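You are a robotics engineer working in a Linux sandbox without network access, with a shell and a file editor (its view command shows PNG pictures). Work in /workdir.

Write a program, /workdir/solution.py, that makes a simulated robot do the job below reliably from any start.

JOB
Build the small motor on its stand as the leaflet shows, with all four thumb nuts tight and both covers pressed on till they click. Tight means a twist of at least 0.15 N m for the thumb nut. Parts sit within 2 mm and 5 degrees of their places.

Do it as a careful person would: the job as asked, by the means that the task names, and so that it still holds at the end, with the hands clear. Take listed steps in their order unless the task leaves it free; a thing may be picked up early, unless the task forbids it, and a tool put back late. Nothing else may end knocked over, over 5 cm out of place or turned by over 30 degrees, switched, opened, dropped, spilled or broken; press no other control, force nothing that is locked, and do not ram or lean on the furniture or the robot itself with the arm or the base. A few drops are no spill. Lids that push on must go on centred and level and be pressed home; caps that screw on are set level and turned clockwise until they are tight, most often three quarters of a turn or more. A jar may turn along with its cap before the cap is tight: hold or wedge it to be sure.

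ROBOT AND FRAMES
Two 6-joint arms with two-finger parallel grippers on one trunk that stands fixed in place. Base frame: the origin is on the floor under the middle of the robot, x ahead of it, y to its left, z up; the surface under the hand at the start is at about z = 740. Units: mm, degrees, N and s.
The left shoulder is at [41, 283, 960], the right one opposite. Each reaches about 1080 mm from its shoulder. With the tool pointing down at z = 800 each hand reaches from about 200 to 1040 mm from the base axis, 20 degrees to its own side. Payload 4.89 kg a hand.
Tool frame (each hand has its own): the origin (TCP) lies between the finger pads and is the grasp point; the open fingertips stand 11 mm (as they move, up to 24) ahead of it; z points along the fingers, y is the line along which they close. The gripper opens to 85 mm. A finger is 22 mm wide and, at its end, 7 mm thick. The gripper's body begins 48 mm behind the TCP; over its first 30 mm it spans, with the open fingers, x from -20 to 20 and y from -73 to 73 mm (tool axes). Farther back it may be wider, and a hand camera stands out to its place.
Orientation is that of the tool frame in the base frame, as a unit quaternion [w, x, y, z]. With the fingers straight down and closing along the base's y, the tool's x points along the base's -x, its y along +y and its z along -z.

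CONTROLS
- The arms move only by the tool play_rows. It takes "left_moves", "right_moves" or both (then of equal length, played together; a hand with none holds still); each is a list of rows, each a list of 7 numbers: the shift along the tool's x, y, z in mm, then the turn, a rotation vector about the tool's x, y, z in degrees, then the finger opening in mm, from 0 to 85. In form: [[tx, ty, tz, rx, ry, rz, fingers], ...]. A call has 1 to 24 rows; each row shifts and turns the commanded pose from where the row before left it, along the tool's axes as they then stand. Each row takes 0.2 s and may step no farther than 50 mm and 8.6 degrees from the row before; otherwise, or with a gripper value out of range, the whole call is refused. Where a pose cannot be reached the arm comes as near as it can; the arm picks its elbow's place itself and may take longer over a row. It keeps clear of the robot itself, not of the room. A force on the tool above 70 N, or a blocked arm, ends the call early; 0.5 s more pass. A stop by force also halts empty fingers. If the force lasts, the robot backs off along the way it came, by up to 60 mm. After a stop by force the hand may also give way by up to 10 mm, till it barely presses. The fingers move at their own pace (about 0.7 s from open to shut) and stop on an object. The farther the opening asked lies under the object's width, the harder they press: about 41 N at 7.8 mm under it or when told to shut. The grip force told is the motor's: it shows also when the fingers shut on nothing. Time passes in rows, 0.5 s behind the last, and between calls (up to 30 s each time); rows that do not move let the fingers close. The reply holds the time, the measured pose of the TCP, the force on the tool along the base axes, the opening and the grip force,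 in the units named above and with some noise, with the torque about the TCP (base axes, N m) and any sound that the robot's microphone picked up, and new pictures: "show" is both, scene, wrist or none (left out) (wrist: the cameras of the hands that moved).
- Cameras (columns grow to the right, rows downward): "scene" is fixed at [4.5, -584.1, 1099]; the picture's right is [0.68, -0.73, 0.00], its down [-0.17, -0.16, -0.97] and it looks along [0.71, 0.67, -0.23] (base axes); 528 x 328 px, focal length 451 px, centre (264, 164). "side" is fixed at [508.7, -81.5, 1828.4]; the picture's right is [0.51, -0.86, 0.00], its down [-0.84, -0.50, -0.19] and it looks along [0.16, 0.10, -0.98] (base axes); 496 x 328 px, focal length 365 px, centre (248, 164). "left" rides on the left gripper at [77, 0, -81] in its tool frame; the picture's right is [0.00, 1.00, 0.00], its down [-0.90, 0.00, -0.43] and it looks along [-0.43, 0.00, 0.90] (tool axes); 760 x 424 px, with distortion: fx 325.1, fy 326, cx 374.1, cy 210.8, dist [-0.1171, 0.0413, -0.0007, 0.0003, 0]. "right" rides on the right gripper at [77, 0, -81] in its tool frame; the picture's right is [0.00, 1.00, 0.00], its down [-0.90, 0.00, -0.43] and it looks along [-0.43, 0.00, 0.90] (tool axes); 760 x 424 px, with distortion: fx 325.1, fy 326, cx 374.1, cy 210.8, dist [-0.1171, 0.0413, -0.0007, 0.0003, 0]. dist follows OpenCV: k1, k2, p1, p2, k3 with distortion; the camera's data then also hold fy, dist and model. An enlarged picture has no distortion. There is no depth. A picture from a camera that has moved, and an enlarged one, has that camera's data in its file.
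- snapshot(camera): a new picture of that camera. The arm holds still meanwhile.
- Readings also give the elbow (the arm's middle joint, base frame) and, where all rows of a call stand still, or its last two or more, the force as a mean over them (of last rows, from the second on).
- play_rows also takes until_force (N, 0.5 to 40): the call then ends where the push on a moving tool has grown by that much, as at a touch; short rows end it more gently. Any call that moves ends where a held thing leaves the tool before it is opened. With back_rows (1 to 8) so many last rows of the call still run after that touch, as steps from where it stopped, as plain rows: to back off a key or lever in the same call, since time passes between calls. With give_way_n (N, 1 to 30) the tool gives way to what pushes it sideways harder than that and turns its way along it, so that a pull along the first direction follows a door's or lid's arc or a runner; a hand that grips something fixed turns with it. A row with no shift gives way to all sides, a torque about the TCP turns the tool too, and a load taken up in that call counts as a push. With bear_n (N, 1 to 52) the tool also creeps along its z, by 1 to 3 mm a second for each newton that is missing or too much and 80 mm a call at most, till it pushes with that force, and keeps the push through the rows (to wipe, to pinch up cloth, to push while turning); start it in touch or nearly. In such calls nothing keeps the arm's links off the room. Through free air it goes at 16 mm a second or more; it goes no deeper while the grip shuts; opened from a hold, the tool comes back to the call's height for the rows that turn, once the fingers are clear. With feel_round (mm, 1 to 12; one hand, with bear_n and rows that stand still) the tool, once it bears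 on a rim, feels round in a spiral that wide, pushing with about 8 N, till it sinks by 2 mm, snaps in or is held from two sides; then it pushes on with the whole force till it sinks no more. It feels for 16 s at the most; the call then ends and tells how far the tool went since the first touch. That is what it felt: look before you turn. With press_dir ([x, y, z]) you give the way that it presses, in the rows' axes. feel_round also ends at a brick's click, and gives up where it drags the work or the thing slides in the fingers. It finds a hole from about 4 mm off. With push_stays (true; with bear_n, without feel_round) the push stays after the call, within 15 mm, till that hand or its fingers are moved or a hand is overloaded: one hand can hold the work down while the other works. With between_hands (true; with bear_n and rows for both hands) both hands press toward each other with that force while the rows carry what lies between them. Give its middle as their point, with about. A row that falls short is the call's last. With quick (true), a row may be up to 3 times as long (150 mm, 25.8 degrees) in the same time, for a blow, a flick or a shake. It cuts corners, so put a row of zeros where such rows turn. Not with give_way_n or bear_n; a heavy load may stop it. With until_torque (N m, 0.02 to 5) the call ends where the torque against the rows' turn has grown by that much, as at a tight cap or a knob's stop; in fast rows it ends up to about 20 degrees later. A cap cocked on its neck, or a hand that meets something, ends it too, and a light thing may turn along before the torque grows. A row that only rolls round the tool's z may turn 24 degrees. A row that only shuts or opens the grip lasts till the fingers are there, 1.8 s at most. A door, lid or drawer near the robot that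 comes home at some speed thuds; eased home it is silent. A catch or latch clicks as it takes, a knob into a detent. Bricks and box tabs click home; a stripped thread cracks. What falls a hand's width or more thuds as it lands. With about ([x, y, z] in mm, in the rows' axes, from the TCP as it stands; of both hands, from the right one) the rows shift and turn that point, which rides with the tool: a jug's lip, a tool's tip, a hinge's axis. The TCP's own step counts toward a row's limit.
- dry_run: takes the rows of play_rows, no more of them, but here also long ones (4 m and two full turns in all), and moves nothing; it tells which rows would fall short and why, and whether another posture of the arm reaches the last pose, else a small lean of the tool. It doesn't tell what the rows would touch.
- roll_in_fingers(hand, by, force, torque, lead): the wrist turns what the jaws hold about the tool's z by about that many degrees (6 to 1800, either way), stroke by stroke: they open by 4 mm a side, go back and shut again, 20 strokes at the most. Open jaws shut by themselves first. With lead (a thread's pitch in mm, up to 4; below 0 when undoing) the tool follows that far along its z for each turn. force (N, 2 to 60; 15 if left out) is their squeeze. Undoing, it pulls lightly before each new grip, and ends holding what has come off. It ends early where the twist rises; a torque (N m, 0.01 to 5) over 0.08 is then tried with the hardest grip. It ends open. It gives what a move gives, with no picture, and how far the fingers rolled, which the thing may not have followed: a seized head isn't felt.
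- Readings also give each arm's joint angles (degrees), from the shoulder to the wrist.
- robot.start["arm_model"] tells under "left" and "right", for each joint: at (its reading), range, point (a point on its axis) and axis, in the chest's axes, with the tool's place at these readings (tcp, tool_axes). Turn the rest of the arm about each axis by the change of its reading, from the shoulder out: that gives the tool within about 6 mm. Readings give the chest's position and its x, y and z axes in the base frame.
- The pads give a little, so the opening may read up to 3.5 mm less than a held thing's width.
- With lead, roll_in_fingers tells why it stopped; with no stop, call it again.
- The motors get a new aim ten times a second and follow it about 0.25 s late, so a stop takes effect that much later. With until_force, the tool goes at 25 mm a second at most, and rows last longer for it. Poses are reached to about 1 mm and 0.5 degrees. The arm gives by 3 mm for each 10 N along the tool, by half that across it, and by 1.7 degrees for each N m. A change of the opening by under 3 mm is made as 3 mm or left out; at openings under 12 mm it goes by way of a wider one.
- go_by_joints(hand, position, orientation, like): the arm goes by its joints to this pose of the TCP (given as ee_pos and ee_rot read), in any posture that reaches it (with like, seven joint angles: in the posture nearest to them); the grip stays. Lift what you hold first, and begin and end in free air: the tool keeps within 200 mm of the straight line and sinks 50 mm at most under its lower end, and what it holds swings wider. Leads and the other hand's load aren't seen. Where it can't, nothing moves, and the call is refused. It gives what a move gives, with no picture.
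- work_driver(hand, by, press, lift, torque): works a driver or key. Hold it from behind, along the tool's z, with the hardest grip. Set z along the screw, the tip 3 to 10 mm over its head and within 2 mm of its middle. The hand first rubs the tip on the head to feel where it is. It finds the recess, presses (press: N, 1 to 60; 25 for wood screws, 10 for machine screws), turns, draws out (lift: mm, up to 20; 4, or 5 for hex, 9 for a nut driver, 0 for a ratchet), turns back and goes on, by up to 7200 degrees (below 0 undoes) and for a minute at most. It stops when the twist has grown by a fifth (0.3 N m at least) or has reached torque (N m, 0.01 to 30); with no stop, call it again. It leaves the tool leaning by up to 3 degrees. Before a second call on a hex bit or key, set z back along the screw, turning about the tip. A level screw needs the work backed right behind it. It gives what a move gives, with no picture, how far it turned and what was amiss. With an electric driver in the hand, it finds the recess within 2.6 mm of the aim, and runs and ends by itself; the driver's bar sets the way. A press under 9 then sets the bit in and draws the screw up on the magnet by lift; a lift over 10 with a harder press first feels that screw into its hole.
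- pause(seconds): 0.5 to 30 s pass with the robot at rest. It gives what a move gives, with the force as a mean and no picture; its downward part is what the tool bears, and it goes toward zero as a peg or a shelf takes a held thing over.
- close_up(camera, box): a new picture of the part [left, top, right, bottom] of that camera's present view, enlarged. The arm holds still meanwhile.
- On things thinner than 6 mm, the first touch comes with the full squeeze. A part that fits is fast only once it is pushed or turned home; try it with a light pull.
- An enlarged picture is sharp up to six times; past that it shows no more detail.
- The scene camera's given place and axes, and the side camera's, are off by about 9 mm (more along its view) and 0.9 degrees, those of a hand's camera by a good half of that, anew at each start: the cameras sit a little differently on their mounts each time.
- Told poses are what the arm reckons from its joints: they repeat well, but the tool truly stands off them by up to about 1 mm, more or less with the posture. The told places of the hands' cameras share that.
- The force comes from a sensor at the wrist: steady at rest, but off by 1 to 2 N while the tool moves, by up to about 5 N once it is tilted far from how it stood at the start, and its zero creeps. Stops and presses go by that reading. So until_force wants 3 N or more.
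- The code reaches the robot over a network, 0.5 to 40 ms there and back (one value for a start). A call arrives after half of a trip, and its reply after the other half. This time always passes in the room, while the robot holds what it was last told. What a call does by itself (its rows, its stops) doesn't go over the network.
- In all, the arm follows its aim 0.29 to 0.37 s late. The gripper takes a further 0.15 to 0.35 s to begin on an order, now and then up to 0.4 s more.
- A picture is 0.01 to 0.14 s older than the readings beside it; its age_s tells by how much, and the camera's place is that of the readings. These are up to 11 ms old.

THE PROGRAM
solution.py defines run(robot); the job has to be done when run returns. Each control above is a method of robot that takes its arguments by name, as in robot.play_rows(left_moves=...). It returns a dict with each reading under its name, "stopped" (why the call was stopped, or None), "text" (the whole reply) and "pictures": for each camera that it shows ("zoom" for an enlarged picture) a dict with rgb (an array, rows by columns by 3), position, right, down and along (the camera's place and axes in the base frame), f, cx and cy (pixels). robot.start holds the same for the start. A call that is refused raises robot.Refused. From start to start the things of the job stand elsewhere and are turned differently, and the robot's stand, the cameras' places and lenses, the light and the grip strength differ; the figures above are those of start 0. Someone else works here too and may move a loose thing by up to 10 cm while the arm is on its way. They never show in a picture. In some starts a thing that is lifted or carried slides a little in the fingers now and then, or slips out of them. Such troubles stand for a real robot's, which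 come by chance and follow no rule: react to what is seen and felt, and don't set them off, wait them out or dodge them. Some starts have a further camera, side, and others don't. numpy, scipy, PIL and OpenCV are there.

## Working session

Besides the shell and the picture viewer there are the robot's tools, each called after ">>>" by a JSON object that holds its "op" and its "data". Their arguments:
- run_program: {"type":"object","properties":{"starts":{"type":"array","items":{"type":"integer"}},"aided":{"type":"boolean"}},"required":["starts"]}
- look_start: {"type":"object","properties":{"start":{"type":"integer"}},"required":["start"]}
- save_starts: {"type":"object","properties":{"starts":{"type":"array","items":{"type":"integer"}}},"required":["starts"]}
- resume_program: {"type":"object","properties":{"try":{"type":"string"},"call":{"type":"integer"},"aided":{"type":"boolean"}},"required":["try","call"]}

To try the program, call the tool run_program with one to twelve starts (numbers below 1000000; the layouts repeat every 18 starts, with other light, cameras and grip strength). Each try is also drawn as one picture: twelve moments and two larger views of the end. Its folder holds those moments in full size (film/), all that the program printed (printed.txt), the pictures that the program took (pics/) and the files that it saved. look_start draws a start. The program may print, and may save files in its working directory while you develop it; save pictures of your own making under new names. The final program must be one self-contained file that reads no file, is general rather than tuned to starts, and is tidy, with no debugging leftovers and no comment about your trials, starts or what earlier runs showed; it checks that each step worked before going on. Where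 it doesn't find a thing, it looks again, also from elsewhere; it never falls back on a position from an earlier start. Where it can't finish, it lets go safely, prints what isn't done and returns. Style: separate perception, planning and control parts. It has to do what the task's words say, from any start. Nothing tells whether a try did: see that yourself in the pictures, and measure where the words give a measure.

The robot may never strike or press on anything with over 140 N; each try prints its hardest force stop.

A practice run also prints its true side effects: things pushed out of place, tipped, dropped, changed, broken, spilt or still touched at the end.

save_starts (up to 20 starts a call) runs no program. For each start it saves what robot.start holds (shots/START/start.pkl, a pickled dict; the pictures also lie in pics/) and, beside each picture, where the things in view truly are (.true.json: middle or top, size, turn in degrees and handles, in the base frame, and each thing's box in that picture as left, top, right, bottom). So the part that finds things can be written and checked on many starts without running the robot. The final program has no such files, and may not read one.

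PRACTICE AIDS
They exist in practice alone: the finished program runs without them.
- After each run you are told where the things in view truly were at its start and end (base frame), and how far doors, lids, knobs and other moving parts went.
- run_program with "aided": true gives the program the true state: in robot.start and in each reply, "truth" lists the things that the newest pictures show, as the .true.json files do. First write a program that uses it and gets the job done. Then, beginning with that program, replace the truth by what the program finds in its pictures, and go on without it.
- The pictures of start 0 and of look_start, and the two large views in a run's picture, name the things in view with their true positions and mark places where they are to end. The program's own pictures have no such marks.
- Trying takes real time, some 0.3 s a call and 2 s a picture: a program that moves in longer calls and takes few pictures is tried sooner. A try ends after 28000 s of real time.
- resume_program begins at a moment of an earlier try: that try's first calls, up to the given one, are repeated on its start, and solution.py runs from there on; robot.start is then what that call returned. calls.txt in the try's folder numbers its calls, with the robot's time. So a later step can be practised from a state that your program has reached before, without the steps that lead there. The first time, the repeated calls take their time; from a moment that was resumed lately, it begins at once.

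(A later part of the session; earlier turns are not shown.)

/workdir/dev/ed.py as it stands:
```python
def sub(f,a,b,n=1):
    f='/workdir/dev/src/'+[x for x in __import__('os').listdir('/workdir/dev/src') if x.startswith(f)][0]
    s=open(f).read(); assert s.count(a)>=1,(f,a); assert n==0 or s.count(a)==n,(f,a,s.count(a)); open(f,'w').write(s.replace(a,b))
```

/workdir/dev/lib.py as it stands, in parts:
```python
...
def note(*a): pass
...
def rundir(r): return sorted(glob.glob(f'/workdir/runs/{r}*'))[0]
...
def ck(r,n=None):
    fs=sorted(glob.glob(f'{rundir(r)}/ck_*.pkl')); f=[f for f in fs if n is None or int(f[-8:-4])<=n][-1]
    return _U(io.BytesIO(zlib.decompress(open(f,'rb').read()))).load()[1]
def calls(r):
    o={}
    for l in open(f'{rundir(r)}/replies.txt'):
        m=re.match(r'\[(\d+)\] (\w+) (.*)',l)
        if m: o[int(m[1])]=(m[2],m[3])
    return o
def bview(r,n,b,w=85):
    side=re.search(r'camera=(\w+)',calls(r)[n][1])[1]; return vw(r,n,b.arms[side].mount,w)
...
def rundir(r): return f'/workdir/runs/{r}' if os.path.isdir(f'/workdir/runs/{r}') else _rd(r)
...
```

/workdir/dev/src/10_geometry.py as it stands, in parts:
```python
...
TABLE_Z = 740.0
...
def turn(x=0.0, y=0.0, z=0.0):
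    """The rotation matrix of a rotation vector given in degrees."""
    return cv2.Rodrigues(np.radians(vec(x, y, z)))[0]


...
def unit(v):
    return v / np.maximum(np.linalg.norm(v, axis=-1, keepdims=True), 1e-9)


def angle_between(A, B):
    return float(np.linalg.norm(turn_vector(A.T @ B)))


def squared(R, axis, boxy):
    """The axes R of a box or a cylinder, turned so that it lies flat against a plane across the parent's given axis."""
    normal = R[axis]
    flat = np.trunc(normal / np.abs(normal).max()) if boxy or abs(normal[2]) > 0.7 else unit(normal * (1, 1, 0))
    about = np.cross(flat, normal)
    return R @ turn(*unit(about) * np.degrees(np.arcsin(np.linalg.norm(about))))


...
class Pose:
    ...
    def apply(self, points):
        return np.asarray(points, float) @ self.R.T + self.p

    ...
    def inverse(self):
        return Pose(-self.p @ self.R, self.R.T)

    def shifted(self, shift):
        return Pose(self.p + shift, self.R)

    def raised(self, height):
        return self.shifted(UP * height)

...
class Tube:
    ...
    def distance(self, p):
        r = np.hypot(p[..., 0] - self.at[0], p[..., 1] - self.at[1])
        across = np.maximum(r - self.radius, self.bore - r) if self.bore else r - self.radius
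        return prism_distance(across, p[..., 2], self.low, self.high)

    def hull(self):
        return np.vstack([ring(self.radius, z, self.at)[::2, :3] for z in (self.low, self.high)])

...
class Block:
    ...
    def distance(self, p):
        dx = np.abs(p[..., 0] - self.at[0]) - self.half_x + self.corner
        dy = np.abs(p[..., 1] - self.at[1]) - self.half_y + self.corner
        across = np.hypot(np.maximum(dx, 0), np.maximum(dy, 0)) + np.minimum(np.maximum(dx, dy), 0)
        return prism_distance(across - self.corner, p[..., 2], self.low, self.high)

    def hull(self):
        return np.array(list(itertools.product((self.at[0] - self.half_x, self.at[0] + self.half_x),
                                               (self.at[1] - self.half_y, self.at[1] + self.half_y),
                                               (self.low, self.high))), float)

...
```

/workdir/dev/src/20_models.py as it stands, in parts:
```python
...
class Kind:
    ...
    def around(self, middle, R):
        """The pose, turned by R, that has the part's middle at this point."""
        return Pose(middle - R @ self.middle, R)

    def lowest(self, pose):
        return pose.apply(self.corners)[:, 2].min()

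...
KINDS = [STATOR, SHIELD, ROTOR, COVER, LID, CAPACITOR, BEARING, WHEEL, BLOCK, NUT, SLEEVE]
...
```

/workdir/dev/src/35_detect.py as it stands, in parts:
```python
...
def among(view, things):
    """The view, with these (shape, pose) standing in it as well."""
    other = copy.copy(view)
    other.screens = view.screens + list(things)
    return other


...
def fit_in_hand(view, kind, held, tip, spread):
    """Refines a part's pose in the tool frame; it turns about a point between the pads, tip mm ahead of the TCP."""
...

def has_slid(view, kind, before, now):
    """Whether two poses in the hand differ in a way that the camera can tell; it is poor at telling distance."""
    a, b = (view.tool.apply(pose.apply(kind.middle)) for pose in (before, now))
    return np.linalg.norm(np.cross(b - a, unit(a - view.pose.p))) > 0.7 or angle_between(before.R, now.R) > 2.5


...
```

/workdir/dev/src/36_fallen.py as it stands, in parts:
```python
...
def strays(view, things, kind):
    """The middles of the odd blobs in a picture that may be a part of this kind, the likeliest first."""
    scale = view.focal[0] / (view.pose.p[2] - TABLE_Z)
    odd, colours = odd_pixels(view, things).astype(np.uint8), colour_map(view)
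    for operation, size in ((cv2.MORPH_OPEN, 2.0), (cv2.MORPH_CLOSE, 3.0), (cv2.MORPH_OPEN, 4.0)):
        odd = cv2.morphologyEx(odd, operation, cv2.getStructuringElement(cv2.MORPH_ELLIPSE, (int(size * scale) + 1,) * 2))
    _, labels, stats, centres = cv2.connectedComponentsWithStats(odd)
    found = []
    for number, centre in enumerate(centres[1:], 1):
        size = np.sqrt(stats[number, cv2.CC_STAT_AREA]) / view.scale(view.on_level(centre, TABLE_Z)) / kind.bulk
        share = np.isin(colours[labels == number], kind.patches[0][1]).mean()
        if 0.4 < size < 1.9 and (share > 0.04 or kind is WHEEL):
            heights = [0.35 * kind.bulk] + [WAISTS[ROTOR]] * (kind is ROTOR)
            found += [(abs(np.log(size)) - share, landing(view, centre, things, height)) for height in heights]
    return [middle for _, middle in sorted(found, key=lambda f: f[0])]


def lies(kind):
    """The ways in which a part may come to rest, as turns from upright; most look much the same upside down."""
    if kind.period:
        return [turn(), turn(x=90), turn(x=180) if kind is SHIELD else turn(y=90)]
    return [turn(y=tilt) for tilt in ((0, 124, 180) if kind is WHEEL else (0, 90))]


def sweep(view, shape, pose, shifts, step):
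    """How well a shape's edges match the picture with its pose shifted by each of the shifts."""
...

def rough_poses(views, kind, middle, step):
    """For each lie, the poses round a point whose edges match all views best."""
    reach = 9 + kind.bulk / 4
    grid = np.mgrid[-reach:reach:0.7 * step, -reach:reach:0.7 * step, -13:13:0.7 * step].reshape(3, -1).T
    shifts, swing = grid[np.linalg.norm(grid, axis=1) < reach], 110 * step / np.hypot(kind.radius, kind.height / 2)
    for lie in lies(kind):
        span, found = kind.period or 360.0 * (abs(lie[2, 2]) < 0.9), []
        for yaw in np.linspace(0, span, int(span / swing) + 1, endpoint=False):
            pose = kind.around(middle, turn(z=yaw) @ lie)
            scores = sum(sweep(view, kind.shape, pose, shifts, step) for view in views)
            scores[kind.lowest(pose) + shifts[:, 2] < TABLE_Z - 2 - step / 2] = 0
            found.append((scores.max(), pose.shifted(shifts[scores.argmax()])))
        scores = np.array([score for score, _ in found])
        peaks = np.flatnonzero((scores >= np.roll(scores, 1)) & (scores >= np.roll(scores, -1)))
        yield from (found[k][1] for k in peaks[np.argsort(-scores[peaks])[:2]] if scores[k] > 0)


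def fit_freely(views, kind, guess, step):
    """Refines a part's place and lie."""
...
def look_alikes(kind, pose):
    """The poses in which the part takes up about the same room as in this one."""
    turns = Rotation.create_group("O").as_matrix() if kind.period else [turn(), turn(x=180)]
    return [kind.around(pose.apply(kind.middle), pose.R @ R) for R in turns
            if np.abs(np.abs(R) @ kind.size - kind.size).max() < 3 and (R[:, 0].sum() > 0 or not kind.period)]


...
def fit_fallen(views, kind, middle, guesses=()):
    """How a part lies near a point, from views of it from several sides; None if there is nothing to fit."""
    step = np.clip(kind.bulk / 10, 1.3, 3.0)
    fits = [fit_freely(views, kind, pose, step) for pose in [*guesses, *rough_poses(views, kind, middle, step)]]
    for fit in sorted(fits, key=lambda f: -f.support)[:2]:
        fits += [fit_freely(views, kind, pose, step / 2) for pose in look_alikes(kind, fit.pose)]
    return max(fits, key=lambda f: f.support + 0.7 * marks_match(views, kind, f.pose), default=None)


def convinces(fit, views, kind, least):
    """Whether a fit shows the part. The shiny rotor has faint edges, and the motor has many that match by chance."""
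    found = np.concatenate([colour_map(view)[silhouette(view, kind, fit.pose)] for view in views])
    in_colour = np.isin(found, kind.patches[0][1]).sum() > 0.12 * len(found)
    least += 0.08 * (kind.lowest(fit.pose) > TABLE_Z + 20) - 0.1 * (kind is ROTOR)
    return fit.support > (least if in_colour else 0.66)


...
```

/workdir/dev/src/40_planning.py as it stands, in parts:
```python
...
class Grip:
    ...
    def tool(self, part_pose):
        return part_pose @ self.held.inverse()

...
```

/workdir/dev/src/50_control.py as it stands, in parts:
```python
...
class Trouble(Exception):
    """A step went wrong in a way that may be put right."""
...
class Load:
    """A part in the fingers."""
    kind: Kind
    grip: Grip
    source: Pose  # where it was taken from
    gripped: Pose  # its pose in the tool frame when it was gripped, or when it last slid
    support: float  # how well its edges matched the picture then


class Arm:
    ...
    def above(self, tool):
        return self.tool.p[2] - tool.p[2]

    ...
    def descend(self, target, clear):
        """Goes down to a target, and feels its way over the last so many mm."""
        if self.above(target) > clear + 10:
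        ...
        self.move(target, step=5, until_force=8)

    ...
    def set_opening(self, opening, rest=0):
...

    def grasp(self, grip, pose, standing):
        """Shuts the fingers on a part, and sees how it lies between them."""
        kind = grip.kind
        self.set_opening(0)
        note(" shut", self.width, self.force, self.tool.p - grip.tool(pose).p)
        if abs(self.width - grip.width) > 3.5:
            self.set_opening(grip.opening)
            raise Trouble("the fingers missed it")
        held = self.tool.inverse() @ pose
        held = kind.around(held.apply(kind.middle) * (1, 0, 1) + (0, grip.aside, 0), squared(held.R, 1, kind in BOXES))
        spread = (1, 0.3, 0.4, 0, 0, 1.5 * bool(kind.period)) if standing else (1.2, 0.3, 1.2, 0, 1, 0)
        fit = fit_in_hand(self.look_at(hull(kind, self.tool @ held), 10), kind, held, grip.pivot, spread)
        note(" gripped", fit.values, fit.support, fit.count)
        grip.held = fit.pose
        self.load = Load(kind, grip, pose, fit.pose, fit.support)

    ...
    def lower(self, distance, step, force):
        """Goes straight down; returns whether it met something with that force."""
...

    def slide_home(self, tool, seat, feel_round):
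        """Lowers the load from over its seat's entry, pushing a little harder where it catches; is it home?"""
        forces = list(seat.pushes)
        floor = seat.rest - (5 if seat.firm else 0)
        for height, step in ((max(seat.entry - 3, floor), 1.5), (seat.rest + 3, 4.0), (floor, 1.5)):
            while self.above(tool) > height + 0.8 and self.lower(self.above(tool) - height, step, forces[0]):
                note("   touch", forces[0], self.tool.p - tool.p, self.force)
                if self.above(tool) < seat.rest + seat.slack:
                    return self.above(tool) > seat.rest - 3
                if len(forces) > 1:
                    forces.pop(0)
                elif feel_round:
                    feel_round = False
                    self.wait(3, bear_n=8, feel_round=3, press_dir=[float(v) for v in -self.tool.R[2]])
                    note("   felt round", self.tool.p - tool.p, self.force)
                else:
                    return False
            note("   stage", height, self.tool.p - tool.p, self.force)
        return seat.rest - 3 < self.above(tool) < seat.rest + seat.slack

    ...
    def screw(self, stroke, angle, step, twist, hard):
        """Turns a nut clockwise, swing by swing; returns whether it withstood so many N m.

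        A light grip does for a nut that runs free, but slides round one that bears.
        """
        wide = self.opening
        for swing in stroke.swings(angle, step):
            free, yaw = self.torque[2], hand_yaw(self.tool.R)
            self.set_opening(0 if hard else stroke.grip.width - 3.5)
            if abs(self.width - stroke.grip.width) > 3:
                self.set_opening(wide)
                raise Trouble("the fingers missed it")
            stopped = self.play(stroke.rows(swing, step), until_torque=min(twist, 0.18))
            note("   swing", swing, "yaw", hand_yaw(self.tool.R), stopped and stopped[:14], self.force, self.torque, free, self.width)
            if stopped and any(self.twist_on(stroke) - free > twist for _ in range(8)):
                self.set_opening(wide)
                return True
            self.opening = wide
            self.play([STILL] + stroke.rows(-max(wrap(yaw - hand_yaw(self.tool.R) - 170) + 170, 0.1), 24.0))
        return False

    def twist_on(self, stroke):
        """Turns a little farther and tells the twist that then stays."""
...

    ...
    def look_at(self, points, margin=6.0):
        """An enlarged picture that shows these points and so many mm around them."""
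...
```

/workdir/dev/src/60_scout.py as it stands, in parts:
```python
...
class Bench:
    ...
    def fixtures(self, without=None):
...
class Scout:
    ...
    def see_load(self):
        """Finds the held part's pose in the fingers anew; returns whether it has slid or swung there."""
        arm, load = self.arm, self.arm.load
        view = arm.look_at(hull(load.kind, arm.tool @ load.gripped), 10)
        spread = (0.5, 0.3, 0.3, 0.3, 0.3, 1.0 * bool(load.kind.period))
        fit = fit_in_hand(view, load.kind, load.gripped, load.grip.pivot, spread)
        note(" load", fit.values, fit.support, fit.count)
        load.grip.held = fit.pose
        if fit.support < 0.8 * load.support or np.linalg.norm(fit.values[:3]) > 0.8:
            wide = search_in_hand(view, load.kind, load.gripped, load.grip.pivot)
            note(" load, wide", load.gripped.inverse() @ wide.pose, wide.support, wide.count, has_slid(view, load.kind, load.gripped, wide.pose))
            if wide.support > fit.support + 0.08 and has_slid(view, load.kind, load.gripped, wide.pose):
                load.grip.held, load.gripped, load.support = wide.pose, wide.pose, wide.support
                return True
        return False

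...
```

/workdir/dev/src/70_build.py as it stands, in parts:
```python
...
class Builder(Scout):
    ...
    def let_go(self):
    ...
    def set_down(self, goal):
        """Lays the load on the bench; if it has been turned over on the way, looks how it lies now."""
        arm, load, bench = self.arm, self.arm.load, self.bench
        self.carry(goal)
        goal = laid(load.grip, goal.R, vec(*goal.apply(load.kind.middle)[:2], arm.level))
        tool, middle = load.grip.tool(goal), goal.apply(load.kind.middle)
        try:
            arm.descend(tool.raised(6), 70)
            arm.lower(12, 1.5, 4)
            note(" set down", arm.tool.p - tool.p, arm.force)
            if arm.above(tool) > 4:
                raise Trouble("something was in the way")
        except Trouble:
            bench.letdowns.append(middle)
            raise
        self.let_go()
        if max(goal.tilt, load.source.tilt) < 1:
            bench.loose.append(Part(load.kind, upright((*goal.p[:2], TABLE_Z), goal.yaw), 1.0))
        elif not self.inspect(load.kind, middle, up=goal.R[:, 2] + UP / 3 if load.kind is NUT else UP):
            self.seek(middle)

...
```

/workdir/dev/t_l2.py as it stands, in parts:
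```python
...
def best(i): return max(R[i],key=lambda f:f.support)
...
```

View /workdir/v/m.png

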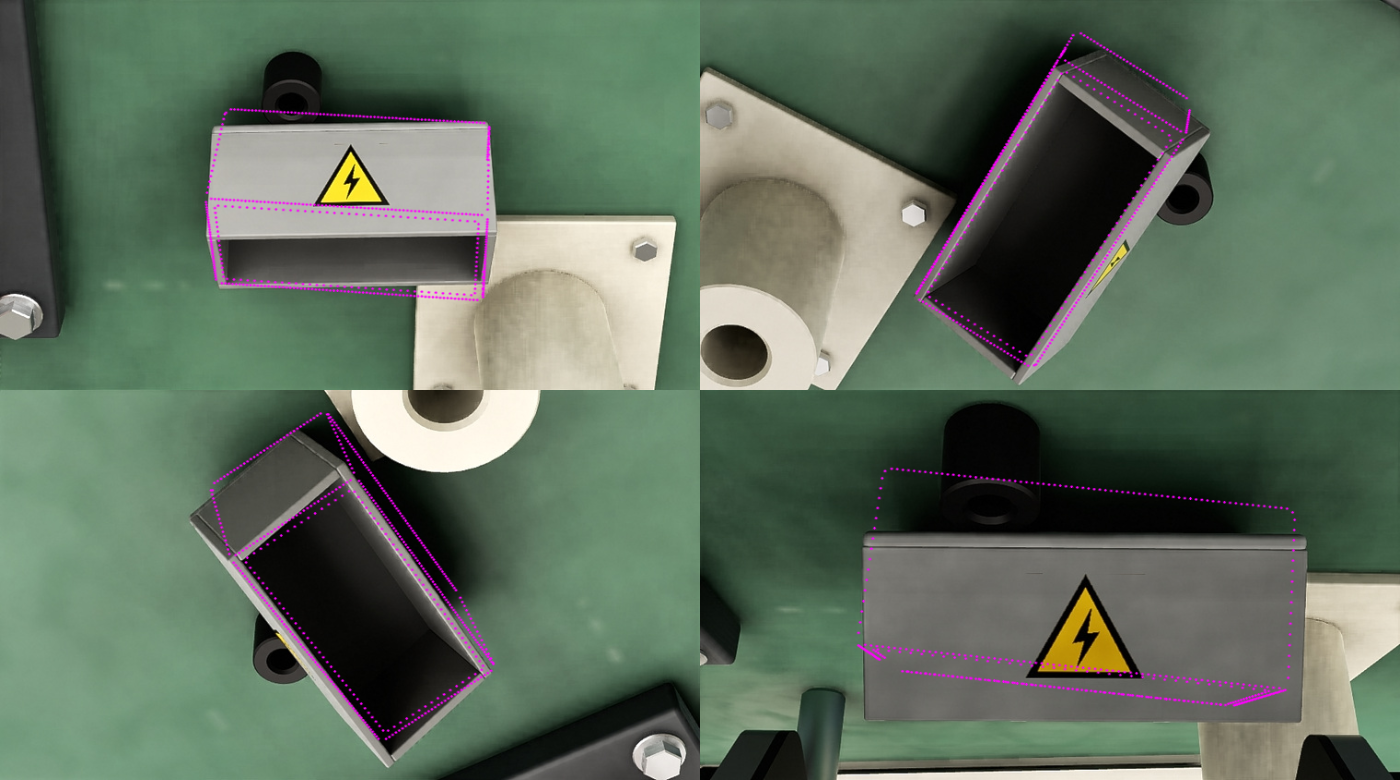

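```bash
cd /workdir; python - <<'E'
import sys; sys.path.insert(0,'dev')
from ed import sub
sub('36','''def rough_poses(views, kind, middle, step):
    """For each lie, the poses round a point whose edges match all views best."""
    reach = 9 + kind.bulk / 4
    grid = np.mgrid[-reach:reach:0.7 * step, -reach:reach:0.7 * step, -13:13:0.7 * step].reshape(3, -1).T
    shifts, swing = grid[np.linalg.norm(grid, axis=1) < reach], 110 * step / np.hypot(kind.radius, kind.height / 2)
    for lie in lies(kind):
        span, found = kind.period or 360.0 * (abs(lie[2, 2]) < 0.9), []
        for yaw in np.linspace(0, span, int(span / swing) + 1, endpoint=False):
            pose = kind.around(middle, turn(z=yaw) @ lie)
            scores = sum(sweep(view, kind.shape, pose, shifts, step) for view in views)
            scores[kind.lowest(pose) + shifts[:, 2] < TABLE_Z - 2 - step / 2] = 0
            found.append((scores.max(), pose.shifted(shifts[scores.argmax()])))
        scores = np.array([score for score, _ in found])
        peaks = np.flatnonzero((scores >= np.roll(scores, 1)) & (scores >= np.roll(scores, -1)))
        yield from (found[k][1] for k in peaks[np.argsort(-scores[peaks])[:2]] if scores[k] > 0)
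''','''def best_shift(views, kind, pose, reach, step):
    """(score, pose) for the shift by up to so many mm at which a part's edges match all views best."""
    grid = np.mgrid[-reach:reach:0.7 * step, -reach:reach:0.7 * step, -13:13:0.7 * step].reshape(3, -1).T
    shifts = grid[np.linalg.norm(grid, axis=1) < reach]
    scores = sum(sweep(view, kind.shape, pose, shifts, step) for view in views)
    scores[kind.lowest(pose) + shifts[:, 2] < TABLE_Z - 2 - step / 2] = 0
    return scores.max(), pose.shifted(shifts[scores.argmax()])


def rough_poses(views, kind, middle, step):
    """For each lie, the poses round a point whose edges match all views best."""
    swing = 110 * step / np.hypot(kind.radius, kind.height / 2)
    for lie in lies(kind):
        span = kind.period or 360.0 * (abs(lie[2, 2]) < 0.9)
        found = [best_shift(views, kind, kind.around(middle, turn(z=yaw) @ lie), 9 + kind.bulk / 4, step)
                 for yaw in np.linspace(0, span, int(span / swing) + 1, endpoint=False)]
        scores = np.array([score for score, _ in found])
        peaks = np.flatnonzero((scores >= np.roll(scores, 1)) & (scores >= np.roll(scores, -1)))
        yield from (found[k][1] for k in peaks[np.argsort(-scores[peaks])[:2]] if scores[k] > 0)


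def leaning_poses(views, kind, pose, step):
    """The best matches among the poses that lean away from this one, as a part does that rests on another."""
    flat, middle = squared(pose.R, 2, kind.period), pose.apply(kind.middle)
    leans = [turn(*turn(z=way) @ (angle, 0, 0)) for angle in (15, 30, 45) for way in range(0, 360, 30)]
    found = [best_shift(views, kind, kind.around(middle, lean @ flat), 5 + kind.bulk / 8, step) for lean in leans]
    return [pose for _, pose in sorted(found, key=lambda f: -f[0])[:4]]
''')
sub('36','''    for fit in sorted(fits, key=lambda f: -f.support)[:2]:
        fits += [fit_freely(views, kind, pose, step / 2) for pose in look_alikes(kind, fit.pose)]
''','''    best = max(fits, key=lambda f: f.support, default=None)
    if best and best.support < 0.52:
        leaning = [fit_freely(views, kind, pose, step) for pose in leaning_poses(views, kind, best.pose, step)]
        fits += [fit for fit in leaning if fit.support > max(best.support + 0.08, 0.48)]
    for fit in sorted(fits, key=lambda f: -f.support)[:2]:
        fits += [fit_freely(views, kind, pose, step / 2) for pose in look_alikes(kind, fit.pose)]
''')
sub('36','''        odd = cv2.morphologyEx(odd, operation, cv2.getStructuringElement(cv2.MORPH_ELLIPSE, (int(size * scale) + 1,) * 2))
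''','''        disc = cv2.getStructuringElement(cv2.MORPH_ELLIPSE, (int(size * scale) + 1,) * 2)
        odd = cv2.morphologyEx(odd, operation, disc)
''')
sub('35','''def has_slid(view, kind, before, now):
    """Whether two poses in the hand differ in a way that the camera can tell; it is poor at telling distance."""
    a, b = (view.tool.apply(pose.apply(kind.middle)) for pose in (before, now))
    return np.linalg.norm(np.cross(b - a, unit(a - view.pose.p))) > 0.7 or angle_between(before.R, now.R) > 2.5
''','''def refit_in_hand(view, kind, held, tip):
    """The same for a part that has given by no more than the pads do."""
    return fit_in_hand(view, kind, held, tip, (0.5, 0.3, 0.3, 0.3, 0.3, 1.0 * bool(kind.period)))
''')
sub('50','''    support: float  # how well its edges matched the picture then
''','''    view: View  # the picture of it then
    support: float  # how well its edges matched that picture
    doubtful: bool = False  # whether it has slid, or met the bench early
''')
sub('50','''        fit = fit_in_hand(self.look_at(hull(kind, self.tool @ held), 10), kind, held, grip.pivot, spread)
''','''        view = self.look_at(hull(kind, self.tool @ held), 10)
        fit = fit_in_hand(view, kind, held, grip.pivot, spread)
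''')
sub('50','Load(kind, grip, pose, fit.pose, fit.support)','Load(kind, grip, pose, fit.pose, view, fit.support)')
sub('60','''        """Finds the held part's pose in the fingers anew; returns whether it has slid or swung there."""
        arm, load = self.arm, self.arm.load
        view = arm.look_at(hull(load.kind, arm.tool @ load.gripped), 10)
        spread = (0.5, 0.3, 0.3, 0.3, 0.3, 1.0 * bool(load.kind.period))
        fit = fit_in_hand(view, load.kind, load.gripped, load.grip.pivot, spread)
''','''        """Finds the held part's pose in the fingers anew; returns whether it has slid or swung there.

        A new pose counts only if it doesn't match the earlier picture as well.
        """
        arm, load = self.arm, self.arm.load
        view = arm.look_at(hull(load.kind, arm.tool @ load.gripped), 10)
        fit = refit_in_hand(view, load.kind, load.gripped, load.grip.pivot)
''')
sub('60','''            note(" load, wide", load.gripped.inverse() @ wide.pose, wide.support, wide.count, has_slid(view, load.kind, load.gripped, wide.pose))
            if wide.support > fit.support + 0.08 and has_slid(view, load.kind, load.gripped, wide.pose):
                load.grip.held, load.gripped, load.support = wide.pose, wide.pose, wide.support
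                return True
''','''            earlier = refit_in_hand(load.view, load.kind, wide.pose, load.grip.pivot)
            note(" load, wide", load.gripped.inverse() @ wide.pose, wide.support, wide.count, "earlier", earlier.support, load.support)
            if wide.support > fit.support + 0.08 and earlier.support < load.support - 0.12:
                load.grip.held = load.gripped = wide.pose
                load.view, load.support, load.doubtful = view, wide.support, True
                return True
''')
sub('70','''        """Lays the load on the bench; if it has been turned over on the way, looks how it lies now."""
''','''        """Lays the load on the bench; if it has been turned over or has slid on the way, looks how it lies now.

        Where it touches early, another place is tried once; after that it is taken to hang lower than it seemed.
        """
''')
sub('70','''        try:
            arm.descend(tool.raised(6), 70)
            arm.lower(12, 1.5, 4)
            note(" set down", arm.tool.p - tool.p, arm.force)
            if arm.above(tool) > 4:
                raise Trouble("something was in the way")
        except Trouble:
            bench.letdowns.append(middle)
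            raise
        self.let_go()
        if max(goal.tilt, load.source.tilt) < 1:
''','''        arm.touch_down(tool)
        note(" set down", arm.tool.p - tool.p, arm.force)
        if arm.above(tool) > (16 if load.doubtful else 4):
            load.doubtful = True
            bench.letdowns.append(middle)
            raise Trouble("something was in the way")
        self.let_go()
        if max(goal.tilt, load.source.tilt) < 1 and not load.doubtful:
''')
sub('50','''    def slide_home(self''','''    def touch_down(self, tool):
        """Goes down till the load bears on something, at about this pose."""
        try:
            self.descend(tool.raised(6), 70)
        except Trouble:
            if self.load is None:
                raise
        else:
            self.lower(12, 1.5, 4)

    def slide_home(self''')
sub('50','''for _ in range(8)):
                self.set_opening(wide)
''','''for _ in range(8)):
                self.twist_on(stroke)
                self.set_opening(wide)
''')
E
grep -n 'has_slid\|def squared' -A8 dev/src/*.py | head -30
cat >> dev/lib.py <<'E'
def inspections(r):
    """(call, kind, point, picture calls, log line) of each inspection in a run"""
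    C=calls(r); K={k.name:k for k in KINDS}
    for l in open(rundir(r)+'/log.txt'):
        m=re.match(r'\[(\d+)\]  inspected (.*?) \[(.*?)\] (\d) views (.*)',l)
        if m:
            n=int(m[1]); yield n,K[m[2]],np.array(m[3].split(),float),[k for k in range(n,0,-1) if C[k][0]=='close_up'][:int(m[4])][::-1],m[5]
E
cat > dev/t_insp.py <<'E'
from lib import *
import time
def cks(r): return sorted(int(f[-8:-4]) for f in glob.glob(rundir(r)+'/ck_*.pkl'))
for a in sys.argv[1:]:
    r,_,ns=a.partition(':'); ns=[int(x) for x in ns.split(',') if x]
    for n,kind,point,pics,old in inspections(r):
        if ns and n not in ns: continue
        b=ck(r,n-1); bench=b.bench
        things=bench.fixtures()+[(p.kind.shape,p.pose) for p in bench.loose if np.linalg.norm(p.middle-point)>10]
        views=[bview(r,k,b) for k in pics]; t=time.time()
        fit=fit_fallen([among(v,things) for v in views],kind,point)
        print(r,n,kind.name,point,'| was',old[old.index('>')+1:].strip(),'| now',fit.pose.apply(kind.middle),f'{fit.pose.tilt:.0f} {fit.support:.2f}',convinces(fit,views,kind,0.45),f'{time.time()-t:.0f}s',flush=True)
E
export OMP_NUM_THREADS=1; (python dev/t_insp.py 030_start44:172,181,201 &  python dev/t_insp.py 030_start44:190,251,265; wait)
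```

```text
dev/src/10_geometry.py:51:def squared(R, axis, boxy):
dev/src/10_geometry.py-52-    """The axes R of a box or a cylinder, turned so that it lies flat against a plane across the parent's given axis."""
dev/src/10_geometry.py-53-    normal = R[axis]
dev/src/10_geometry.py-54-    flat = np.trunc(normal / np.abs(normal).max()) if boxy or abs(normal[2]) > 0.7 else unit(normal * (1, 1, 0))
dev/src/10_geometry.py-55-    about = np.cross(flat, normal)
dev/src/10_geometry.py-56-    return R @ turn(*unit(about) * np.degrees(np.arcsin(np.linalg.norm(about))))
dev/src/10_geometry.py-57-
dev/src/10_geometry.py-58-
dev/src/10_geometry.py-59-def first_of(options):
030_start44 172 terminal box lid [873.75 244.13 754.89] | was 166.41 0.36 1332 False) | now [872.97 244.19 756.14] 151 0.49 True 38s
030_start44 190 terminal box lid [872.92 243.83 754.65] | was 175.57 0.39 1289 False) | now [876.57 244.73 753.13] 176 0.40 False 41s
030_start44 181 terminal box lid [872.75 243.54 754.62] | was 175.64 0.38 1290 False) | now [872.52 244.14 756.73] 151 0.59 True 31s
030_start44 251 terminal box lid [776.58 100.21 800.15] | was 83.27 0.42 870 False) | now [778.16  99.97 785.97] 99 0.52 False 42s
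030_start44 201 terminal box lid [776.58 100.21 800.15] | was 2.37 0.39 962 False) | now [774.61  95.4  789.54] 100 0.35 False 38s
030_start44 265 terminal box lid [873.24 216.78 754.96] | was 177.12 0.41 1165 True) | now [872.97 244.43 756.22] 151 0.58 True 38s
```

```bash
cd /workdir && ls && ls runs && du -sh . runs/* | tail -30 && wc -l dev/src/* && cat dev/build.py
```

```text
dev
pics
runs
shots
solution.py
start0
v
021_start0
021_start1
021_start10
021_start11
021_start13
021_start16
021_start17
021_start3
021_start5
021_start7
021_start8
021_start9
022_start0
022_start1
022_start10
022_start11
022_start2
022_start3
022_start4
022_start5
022_start6
022_start7
022_start8
022_start9
026_start12
026_start13
026_start14
026_start15
026_start16
026_start17
026_start2
026_start4
026_start5
026_start6
026_start8
026_start9
027_start10
027_start13
027_start4
029_start30
029_start31
029_start32
029_start33
029_start34
029_start35
029_start36
029_start37
029_start38
029_start39
029_start40
029_start41
030_start42
030_start43
030_start44
030_start45
030_start46
030_start47
030_start48
030_start49
030_start50
030_start51
030_start52
030_start53
1.2G	.
   221 dev/src/10_geometry.py
   223 dev/src/20_models.py
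   229 dev/src/30_vision.py
   272 dev/src/35_detect.py
   163 dev/src/36_fallen.py
   348 dev/src/40_planning.py
   180 dev/src/45_rescue.py
   271 dev/src/50_control.py
   293 dev/src/60_scout.py
   333 dev/src/70_build.py
  2533 total
"""build.py [-final] [-ck FILE] tails...   lines holding only a note(...) call are dropped in the final build"""
import glob,sys,re,base64,ast
a=sys.argv[1:]
s=''.join(open(f).read() for f in sorted(glob.glob('/workdir/dev/src/*.py')))
if a[:1]==['-final']:
    drop=set()
    for n in ast.walk(ast.parse(s)):
        if isinstance(n,ast.Expr) and isinstance(n.value,ast.Call) and getattr(n.value.func,'id','') in('note','checkpoint'):
            drop|=set(range(n.lineno,n.end_lineno+1))
    s=''.join(l for k,l in enumerate(s.splitlines(True),1) if k not in drop)
else:
    ck=None
    if a[:1]==['-ck']: ck=open(glob.glob(a[1])[0],'rb').read(); a=a[2:]
    s+='\nCK=%r\n'%(ck and base64.b64encode(ck))
    for t in ['dbg']+a: s+='\n'+open(f'/workdir/dev/{t}.py').read()
open('/workdir/solution.py','w').write(s); compile(s,'s','exec')
```

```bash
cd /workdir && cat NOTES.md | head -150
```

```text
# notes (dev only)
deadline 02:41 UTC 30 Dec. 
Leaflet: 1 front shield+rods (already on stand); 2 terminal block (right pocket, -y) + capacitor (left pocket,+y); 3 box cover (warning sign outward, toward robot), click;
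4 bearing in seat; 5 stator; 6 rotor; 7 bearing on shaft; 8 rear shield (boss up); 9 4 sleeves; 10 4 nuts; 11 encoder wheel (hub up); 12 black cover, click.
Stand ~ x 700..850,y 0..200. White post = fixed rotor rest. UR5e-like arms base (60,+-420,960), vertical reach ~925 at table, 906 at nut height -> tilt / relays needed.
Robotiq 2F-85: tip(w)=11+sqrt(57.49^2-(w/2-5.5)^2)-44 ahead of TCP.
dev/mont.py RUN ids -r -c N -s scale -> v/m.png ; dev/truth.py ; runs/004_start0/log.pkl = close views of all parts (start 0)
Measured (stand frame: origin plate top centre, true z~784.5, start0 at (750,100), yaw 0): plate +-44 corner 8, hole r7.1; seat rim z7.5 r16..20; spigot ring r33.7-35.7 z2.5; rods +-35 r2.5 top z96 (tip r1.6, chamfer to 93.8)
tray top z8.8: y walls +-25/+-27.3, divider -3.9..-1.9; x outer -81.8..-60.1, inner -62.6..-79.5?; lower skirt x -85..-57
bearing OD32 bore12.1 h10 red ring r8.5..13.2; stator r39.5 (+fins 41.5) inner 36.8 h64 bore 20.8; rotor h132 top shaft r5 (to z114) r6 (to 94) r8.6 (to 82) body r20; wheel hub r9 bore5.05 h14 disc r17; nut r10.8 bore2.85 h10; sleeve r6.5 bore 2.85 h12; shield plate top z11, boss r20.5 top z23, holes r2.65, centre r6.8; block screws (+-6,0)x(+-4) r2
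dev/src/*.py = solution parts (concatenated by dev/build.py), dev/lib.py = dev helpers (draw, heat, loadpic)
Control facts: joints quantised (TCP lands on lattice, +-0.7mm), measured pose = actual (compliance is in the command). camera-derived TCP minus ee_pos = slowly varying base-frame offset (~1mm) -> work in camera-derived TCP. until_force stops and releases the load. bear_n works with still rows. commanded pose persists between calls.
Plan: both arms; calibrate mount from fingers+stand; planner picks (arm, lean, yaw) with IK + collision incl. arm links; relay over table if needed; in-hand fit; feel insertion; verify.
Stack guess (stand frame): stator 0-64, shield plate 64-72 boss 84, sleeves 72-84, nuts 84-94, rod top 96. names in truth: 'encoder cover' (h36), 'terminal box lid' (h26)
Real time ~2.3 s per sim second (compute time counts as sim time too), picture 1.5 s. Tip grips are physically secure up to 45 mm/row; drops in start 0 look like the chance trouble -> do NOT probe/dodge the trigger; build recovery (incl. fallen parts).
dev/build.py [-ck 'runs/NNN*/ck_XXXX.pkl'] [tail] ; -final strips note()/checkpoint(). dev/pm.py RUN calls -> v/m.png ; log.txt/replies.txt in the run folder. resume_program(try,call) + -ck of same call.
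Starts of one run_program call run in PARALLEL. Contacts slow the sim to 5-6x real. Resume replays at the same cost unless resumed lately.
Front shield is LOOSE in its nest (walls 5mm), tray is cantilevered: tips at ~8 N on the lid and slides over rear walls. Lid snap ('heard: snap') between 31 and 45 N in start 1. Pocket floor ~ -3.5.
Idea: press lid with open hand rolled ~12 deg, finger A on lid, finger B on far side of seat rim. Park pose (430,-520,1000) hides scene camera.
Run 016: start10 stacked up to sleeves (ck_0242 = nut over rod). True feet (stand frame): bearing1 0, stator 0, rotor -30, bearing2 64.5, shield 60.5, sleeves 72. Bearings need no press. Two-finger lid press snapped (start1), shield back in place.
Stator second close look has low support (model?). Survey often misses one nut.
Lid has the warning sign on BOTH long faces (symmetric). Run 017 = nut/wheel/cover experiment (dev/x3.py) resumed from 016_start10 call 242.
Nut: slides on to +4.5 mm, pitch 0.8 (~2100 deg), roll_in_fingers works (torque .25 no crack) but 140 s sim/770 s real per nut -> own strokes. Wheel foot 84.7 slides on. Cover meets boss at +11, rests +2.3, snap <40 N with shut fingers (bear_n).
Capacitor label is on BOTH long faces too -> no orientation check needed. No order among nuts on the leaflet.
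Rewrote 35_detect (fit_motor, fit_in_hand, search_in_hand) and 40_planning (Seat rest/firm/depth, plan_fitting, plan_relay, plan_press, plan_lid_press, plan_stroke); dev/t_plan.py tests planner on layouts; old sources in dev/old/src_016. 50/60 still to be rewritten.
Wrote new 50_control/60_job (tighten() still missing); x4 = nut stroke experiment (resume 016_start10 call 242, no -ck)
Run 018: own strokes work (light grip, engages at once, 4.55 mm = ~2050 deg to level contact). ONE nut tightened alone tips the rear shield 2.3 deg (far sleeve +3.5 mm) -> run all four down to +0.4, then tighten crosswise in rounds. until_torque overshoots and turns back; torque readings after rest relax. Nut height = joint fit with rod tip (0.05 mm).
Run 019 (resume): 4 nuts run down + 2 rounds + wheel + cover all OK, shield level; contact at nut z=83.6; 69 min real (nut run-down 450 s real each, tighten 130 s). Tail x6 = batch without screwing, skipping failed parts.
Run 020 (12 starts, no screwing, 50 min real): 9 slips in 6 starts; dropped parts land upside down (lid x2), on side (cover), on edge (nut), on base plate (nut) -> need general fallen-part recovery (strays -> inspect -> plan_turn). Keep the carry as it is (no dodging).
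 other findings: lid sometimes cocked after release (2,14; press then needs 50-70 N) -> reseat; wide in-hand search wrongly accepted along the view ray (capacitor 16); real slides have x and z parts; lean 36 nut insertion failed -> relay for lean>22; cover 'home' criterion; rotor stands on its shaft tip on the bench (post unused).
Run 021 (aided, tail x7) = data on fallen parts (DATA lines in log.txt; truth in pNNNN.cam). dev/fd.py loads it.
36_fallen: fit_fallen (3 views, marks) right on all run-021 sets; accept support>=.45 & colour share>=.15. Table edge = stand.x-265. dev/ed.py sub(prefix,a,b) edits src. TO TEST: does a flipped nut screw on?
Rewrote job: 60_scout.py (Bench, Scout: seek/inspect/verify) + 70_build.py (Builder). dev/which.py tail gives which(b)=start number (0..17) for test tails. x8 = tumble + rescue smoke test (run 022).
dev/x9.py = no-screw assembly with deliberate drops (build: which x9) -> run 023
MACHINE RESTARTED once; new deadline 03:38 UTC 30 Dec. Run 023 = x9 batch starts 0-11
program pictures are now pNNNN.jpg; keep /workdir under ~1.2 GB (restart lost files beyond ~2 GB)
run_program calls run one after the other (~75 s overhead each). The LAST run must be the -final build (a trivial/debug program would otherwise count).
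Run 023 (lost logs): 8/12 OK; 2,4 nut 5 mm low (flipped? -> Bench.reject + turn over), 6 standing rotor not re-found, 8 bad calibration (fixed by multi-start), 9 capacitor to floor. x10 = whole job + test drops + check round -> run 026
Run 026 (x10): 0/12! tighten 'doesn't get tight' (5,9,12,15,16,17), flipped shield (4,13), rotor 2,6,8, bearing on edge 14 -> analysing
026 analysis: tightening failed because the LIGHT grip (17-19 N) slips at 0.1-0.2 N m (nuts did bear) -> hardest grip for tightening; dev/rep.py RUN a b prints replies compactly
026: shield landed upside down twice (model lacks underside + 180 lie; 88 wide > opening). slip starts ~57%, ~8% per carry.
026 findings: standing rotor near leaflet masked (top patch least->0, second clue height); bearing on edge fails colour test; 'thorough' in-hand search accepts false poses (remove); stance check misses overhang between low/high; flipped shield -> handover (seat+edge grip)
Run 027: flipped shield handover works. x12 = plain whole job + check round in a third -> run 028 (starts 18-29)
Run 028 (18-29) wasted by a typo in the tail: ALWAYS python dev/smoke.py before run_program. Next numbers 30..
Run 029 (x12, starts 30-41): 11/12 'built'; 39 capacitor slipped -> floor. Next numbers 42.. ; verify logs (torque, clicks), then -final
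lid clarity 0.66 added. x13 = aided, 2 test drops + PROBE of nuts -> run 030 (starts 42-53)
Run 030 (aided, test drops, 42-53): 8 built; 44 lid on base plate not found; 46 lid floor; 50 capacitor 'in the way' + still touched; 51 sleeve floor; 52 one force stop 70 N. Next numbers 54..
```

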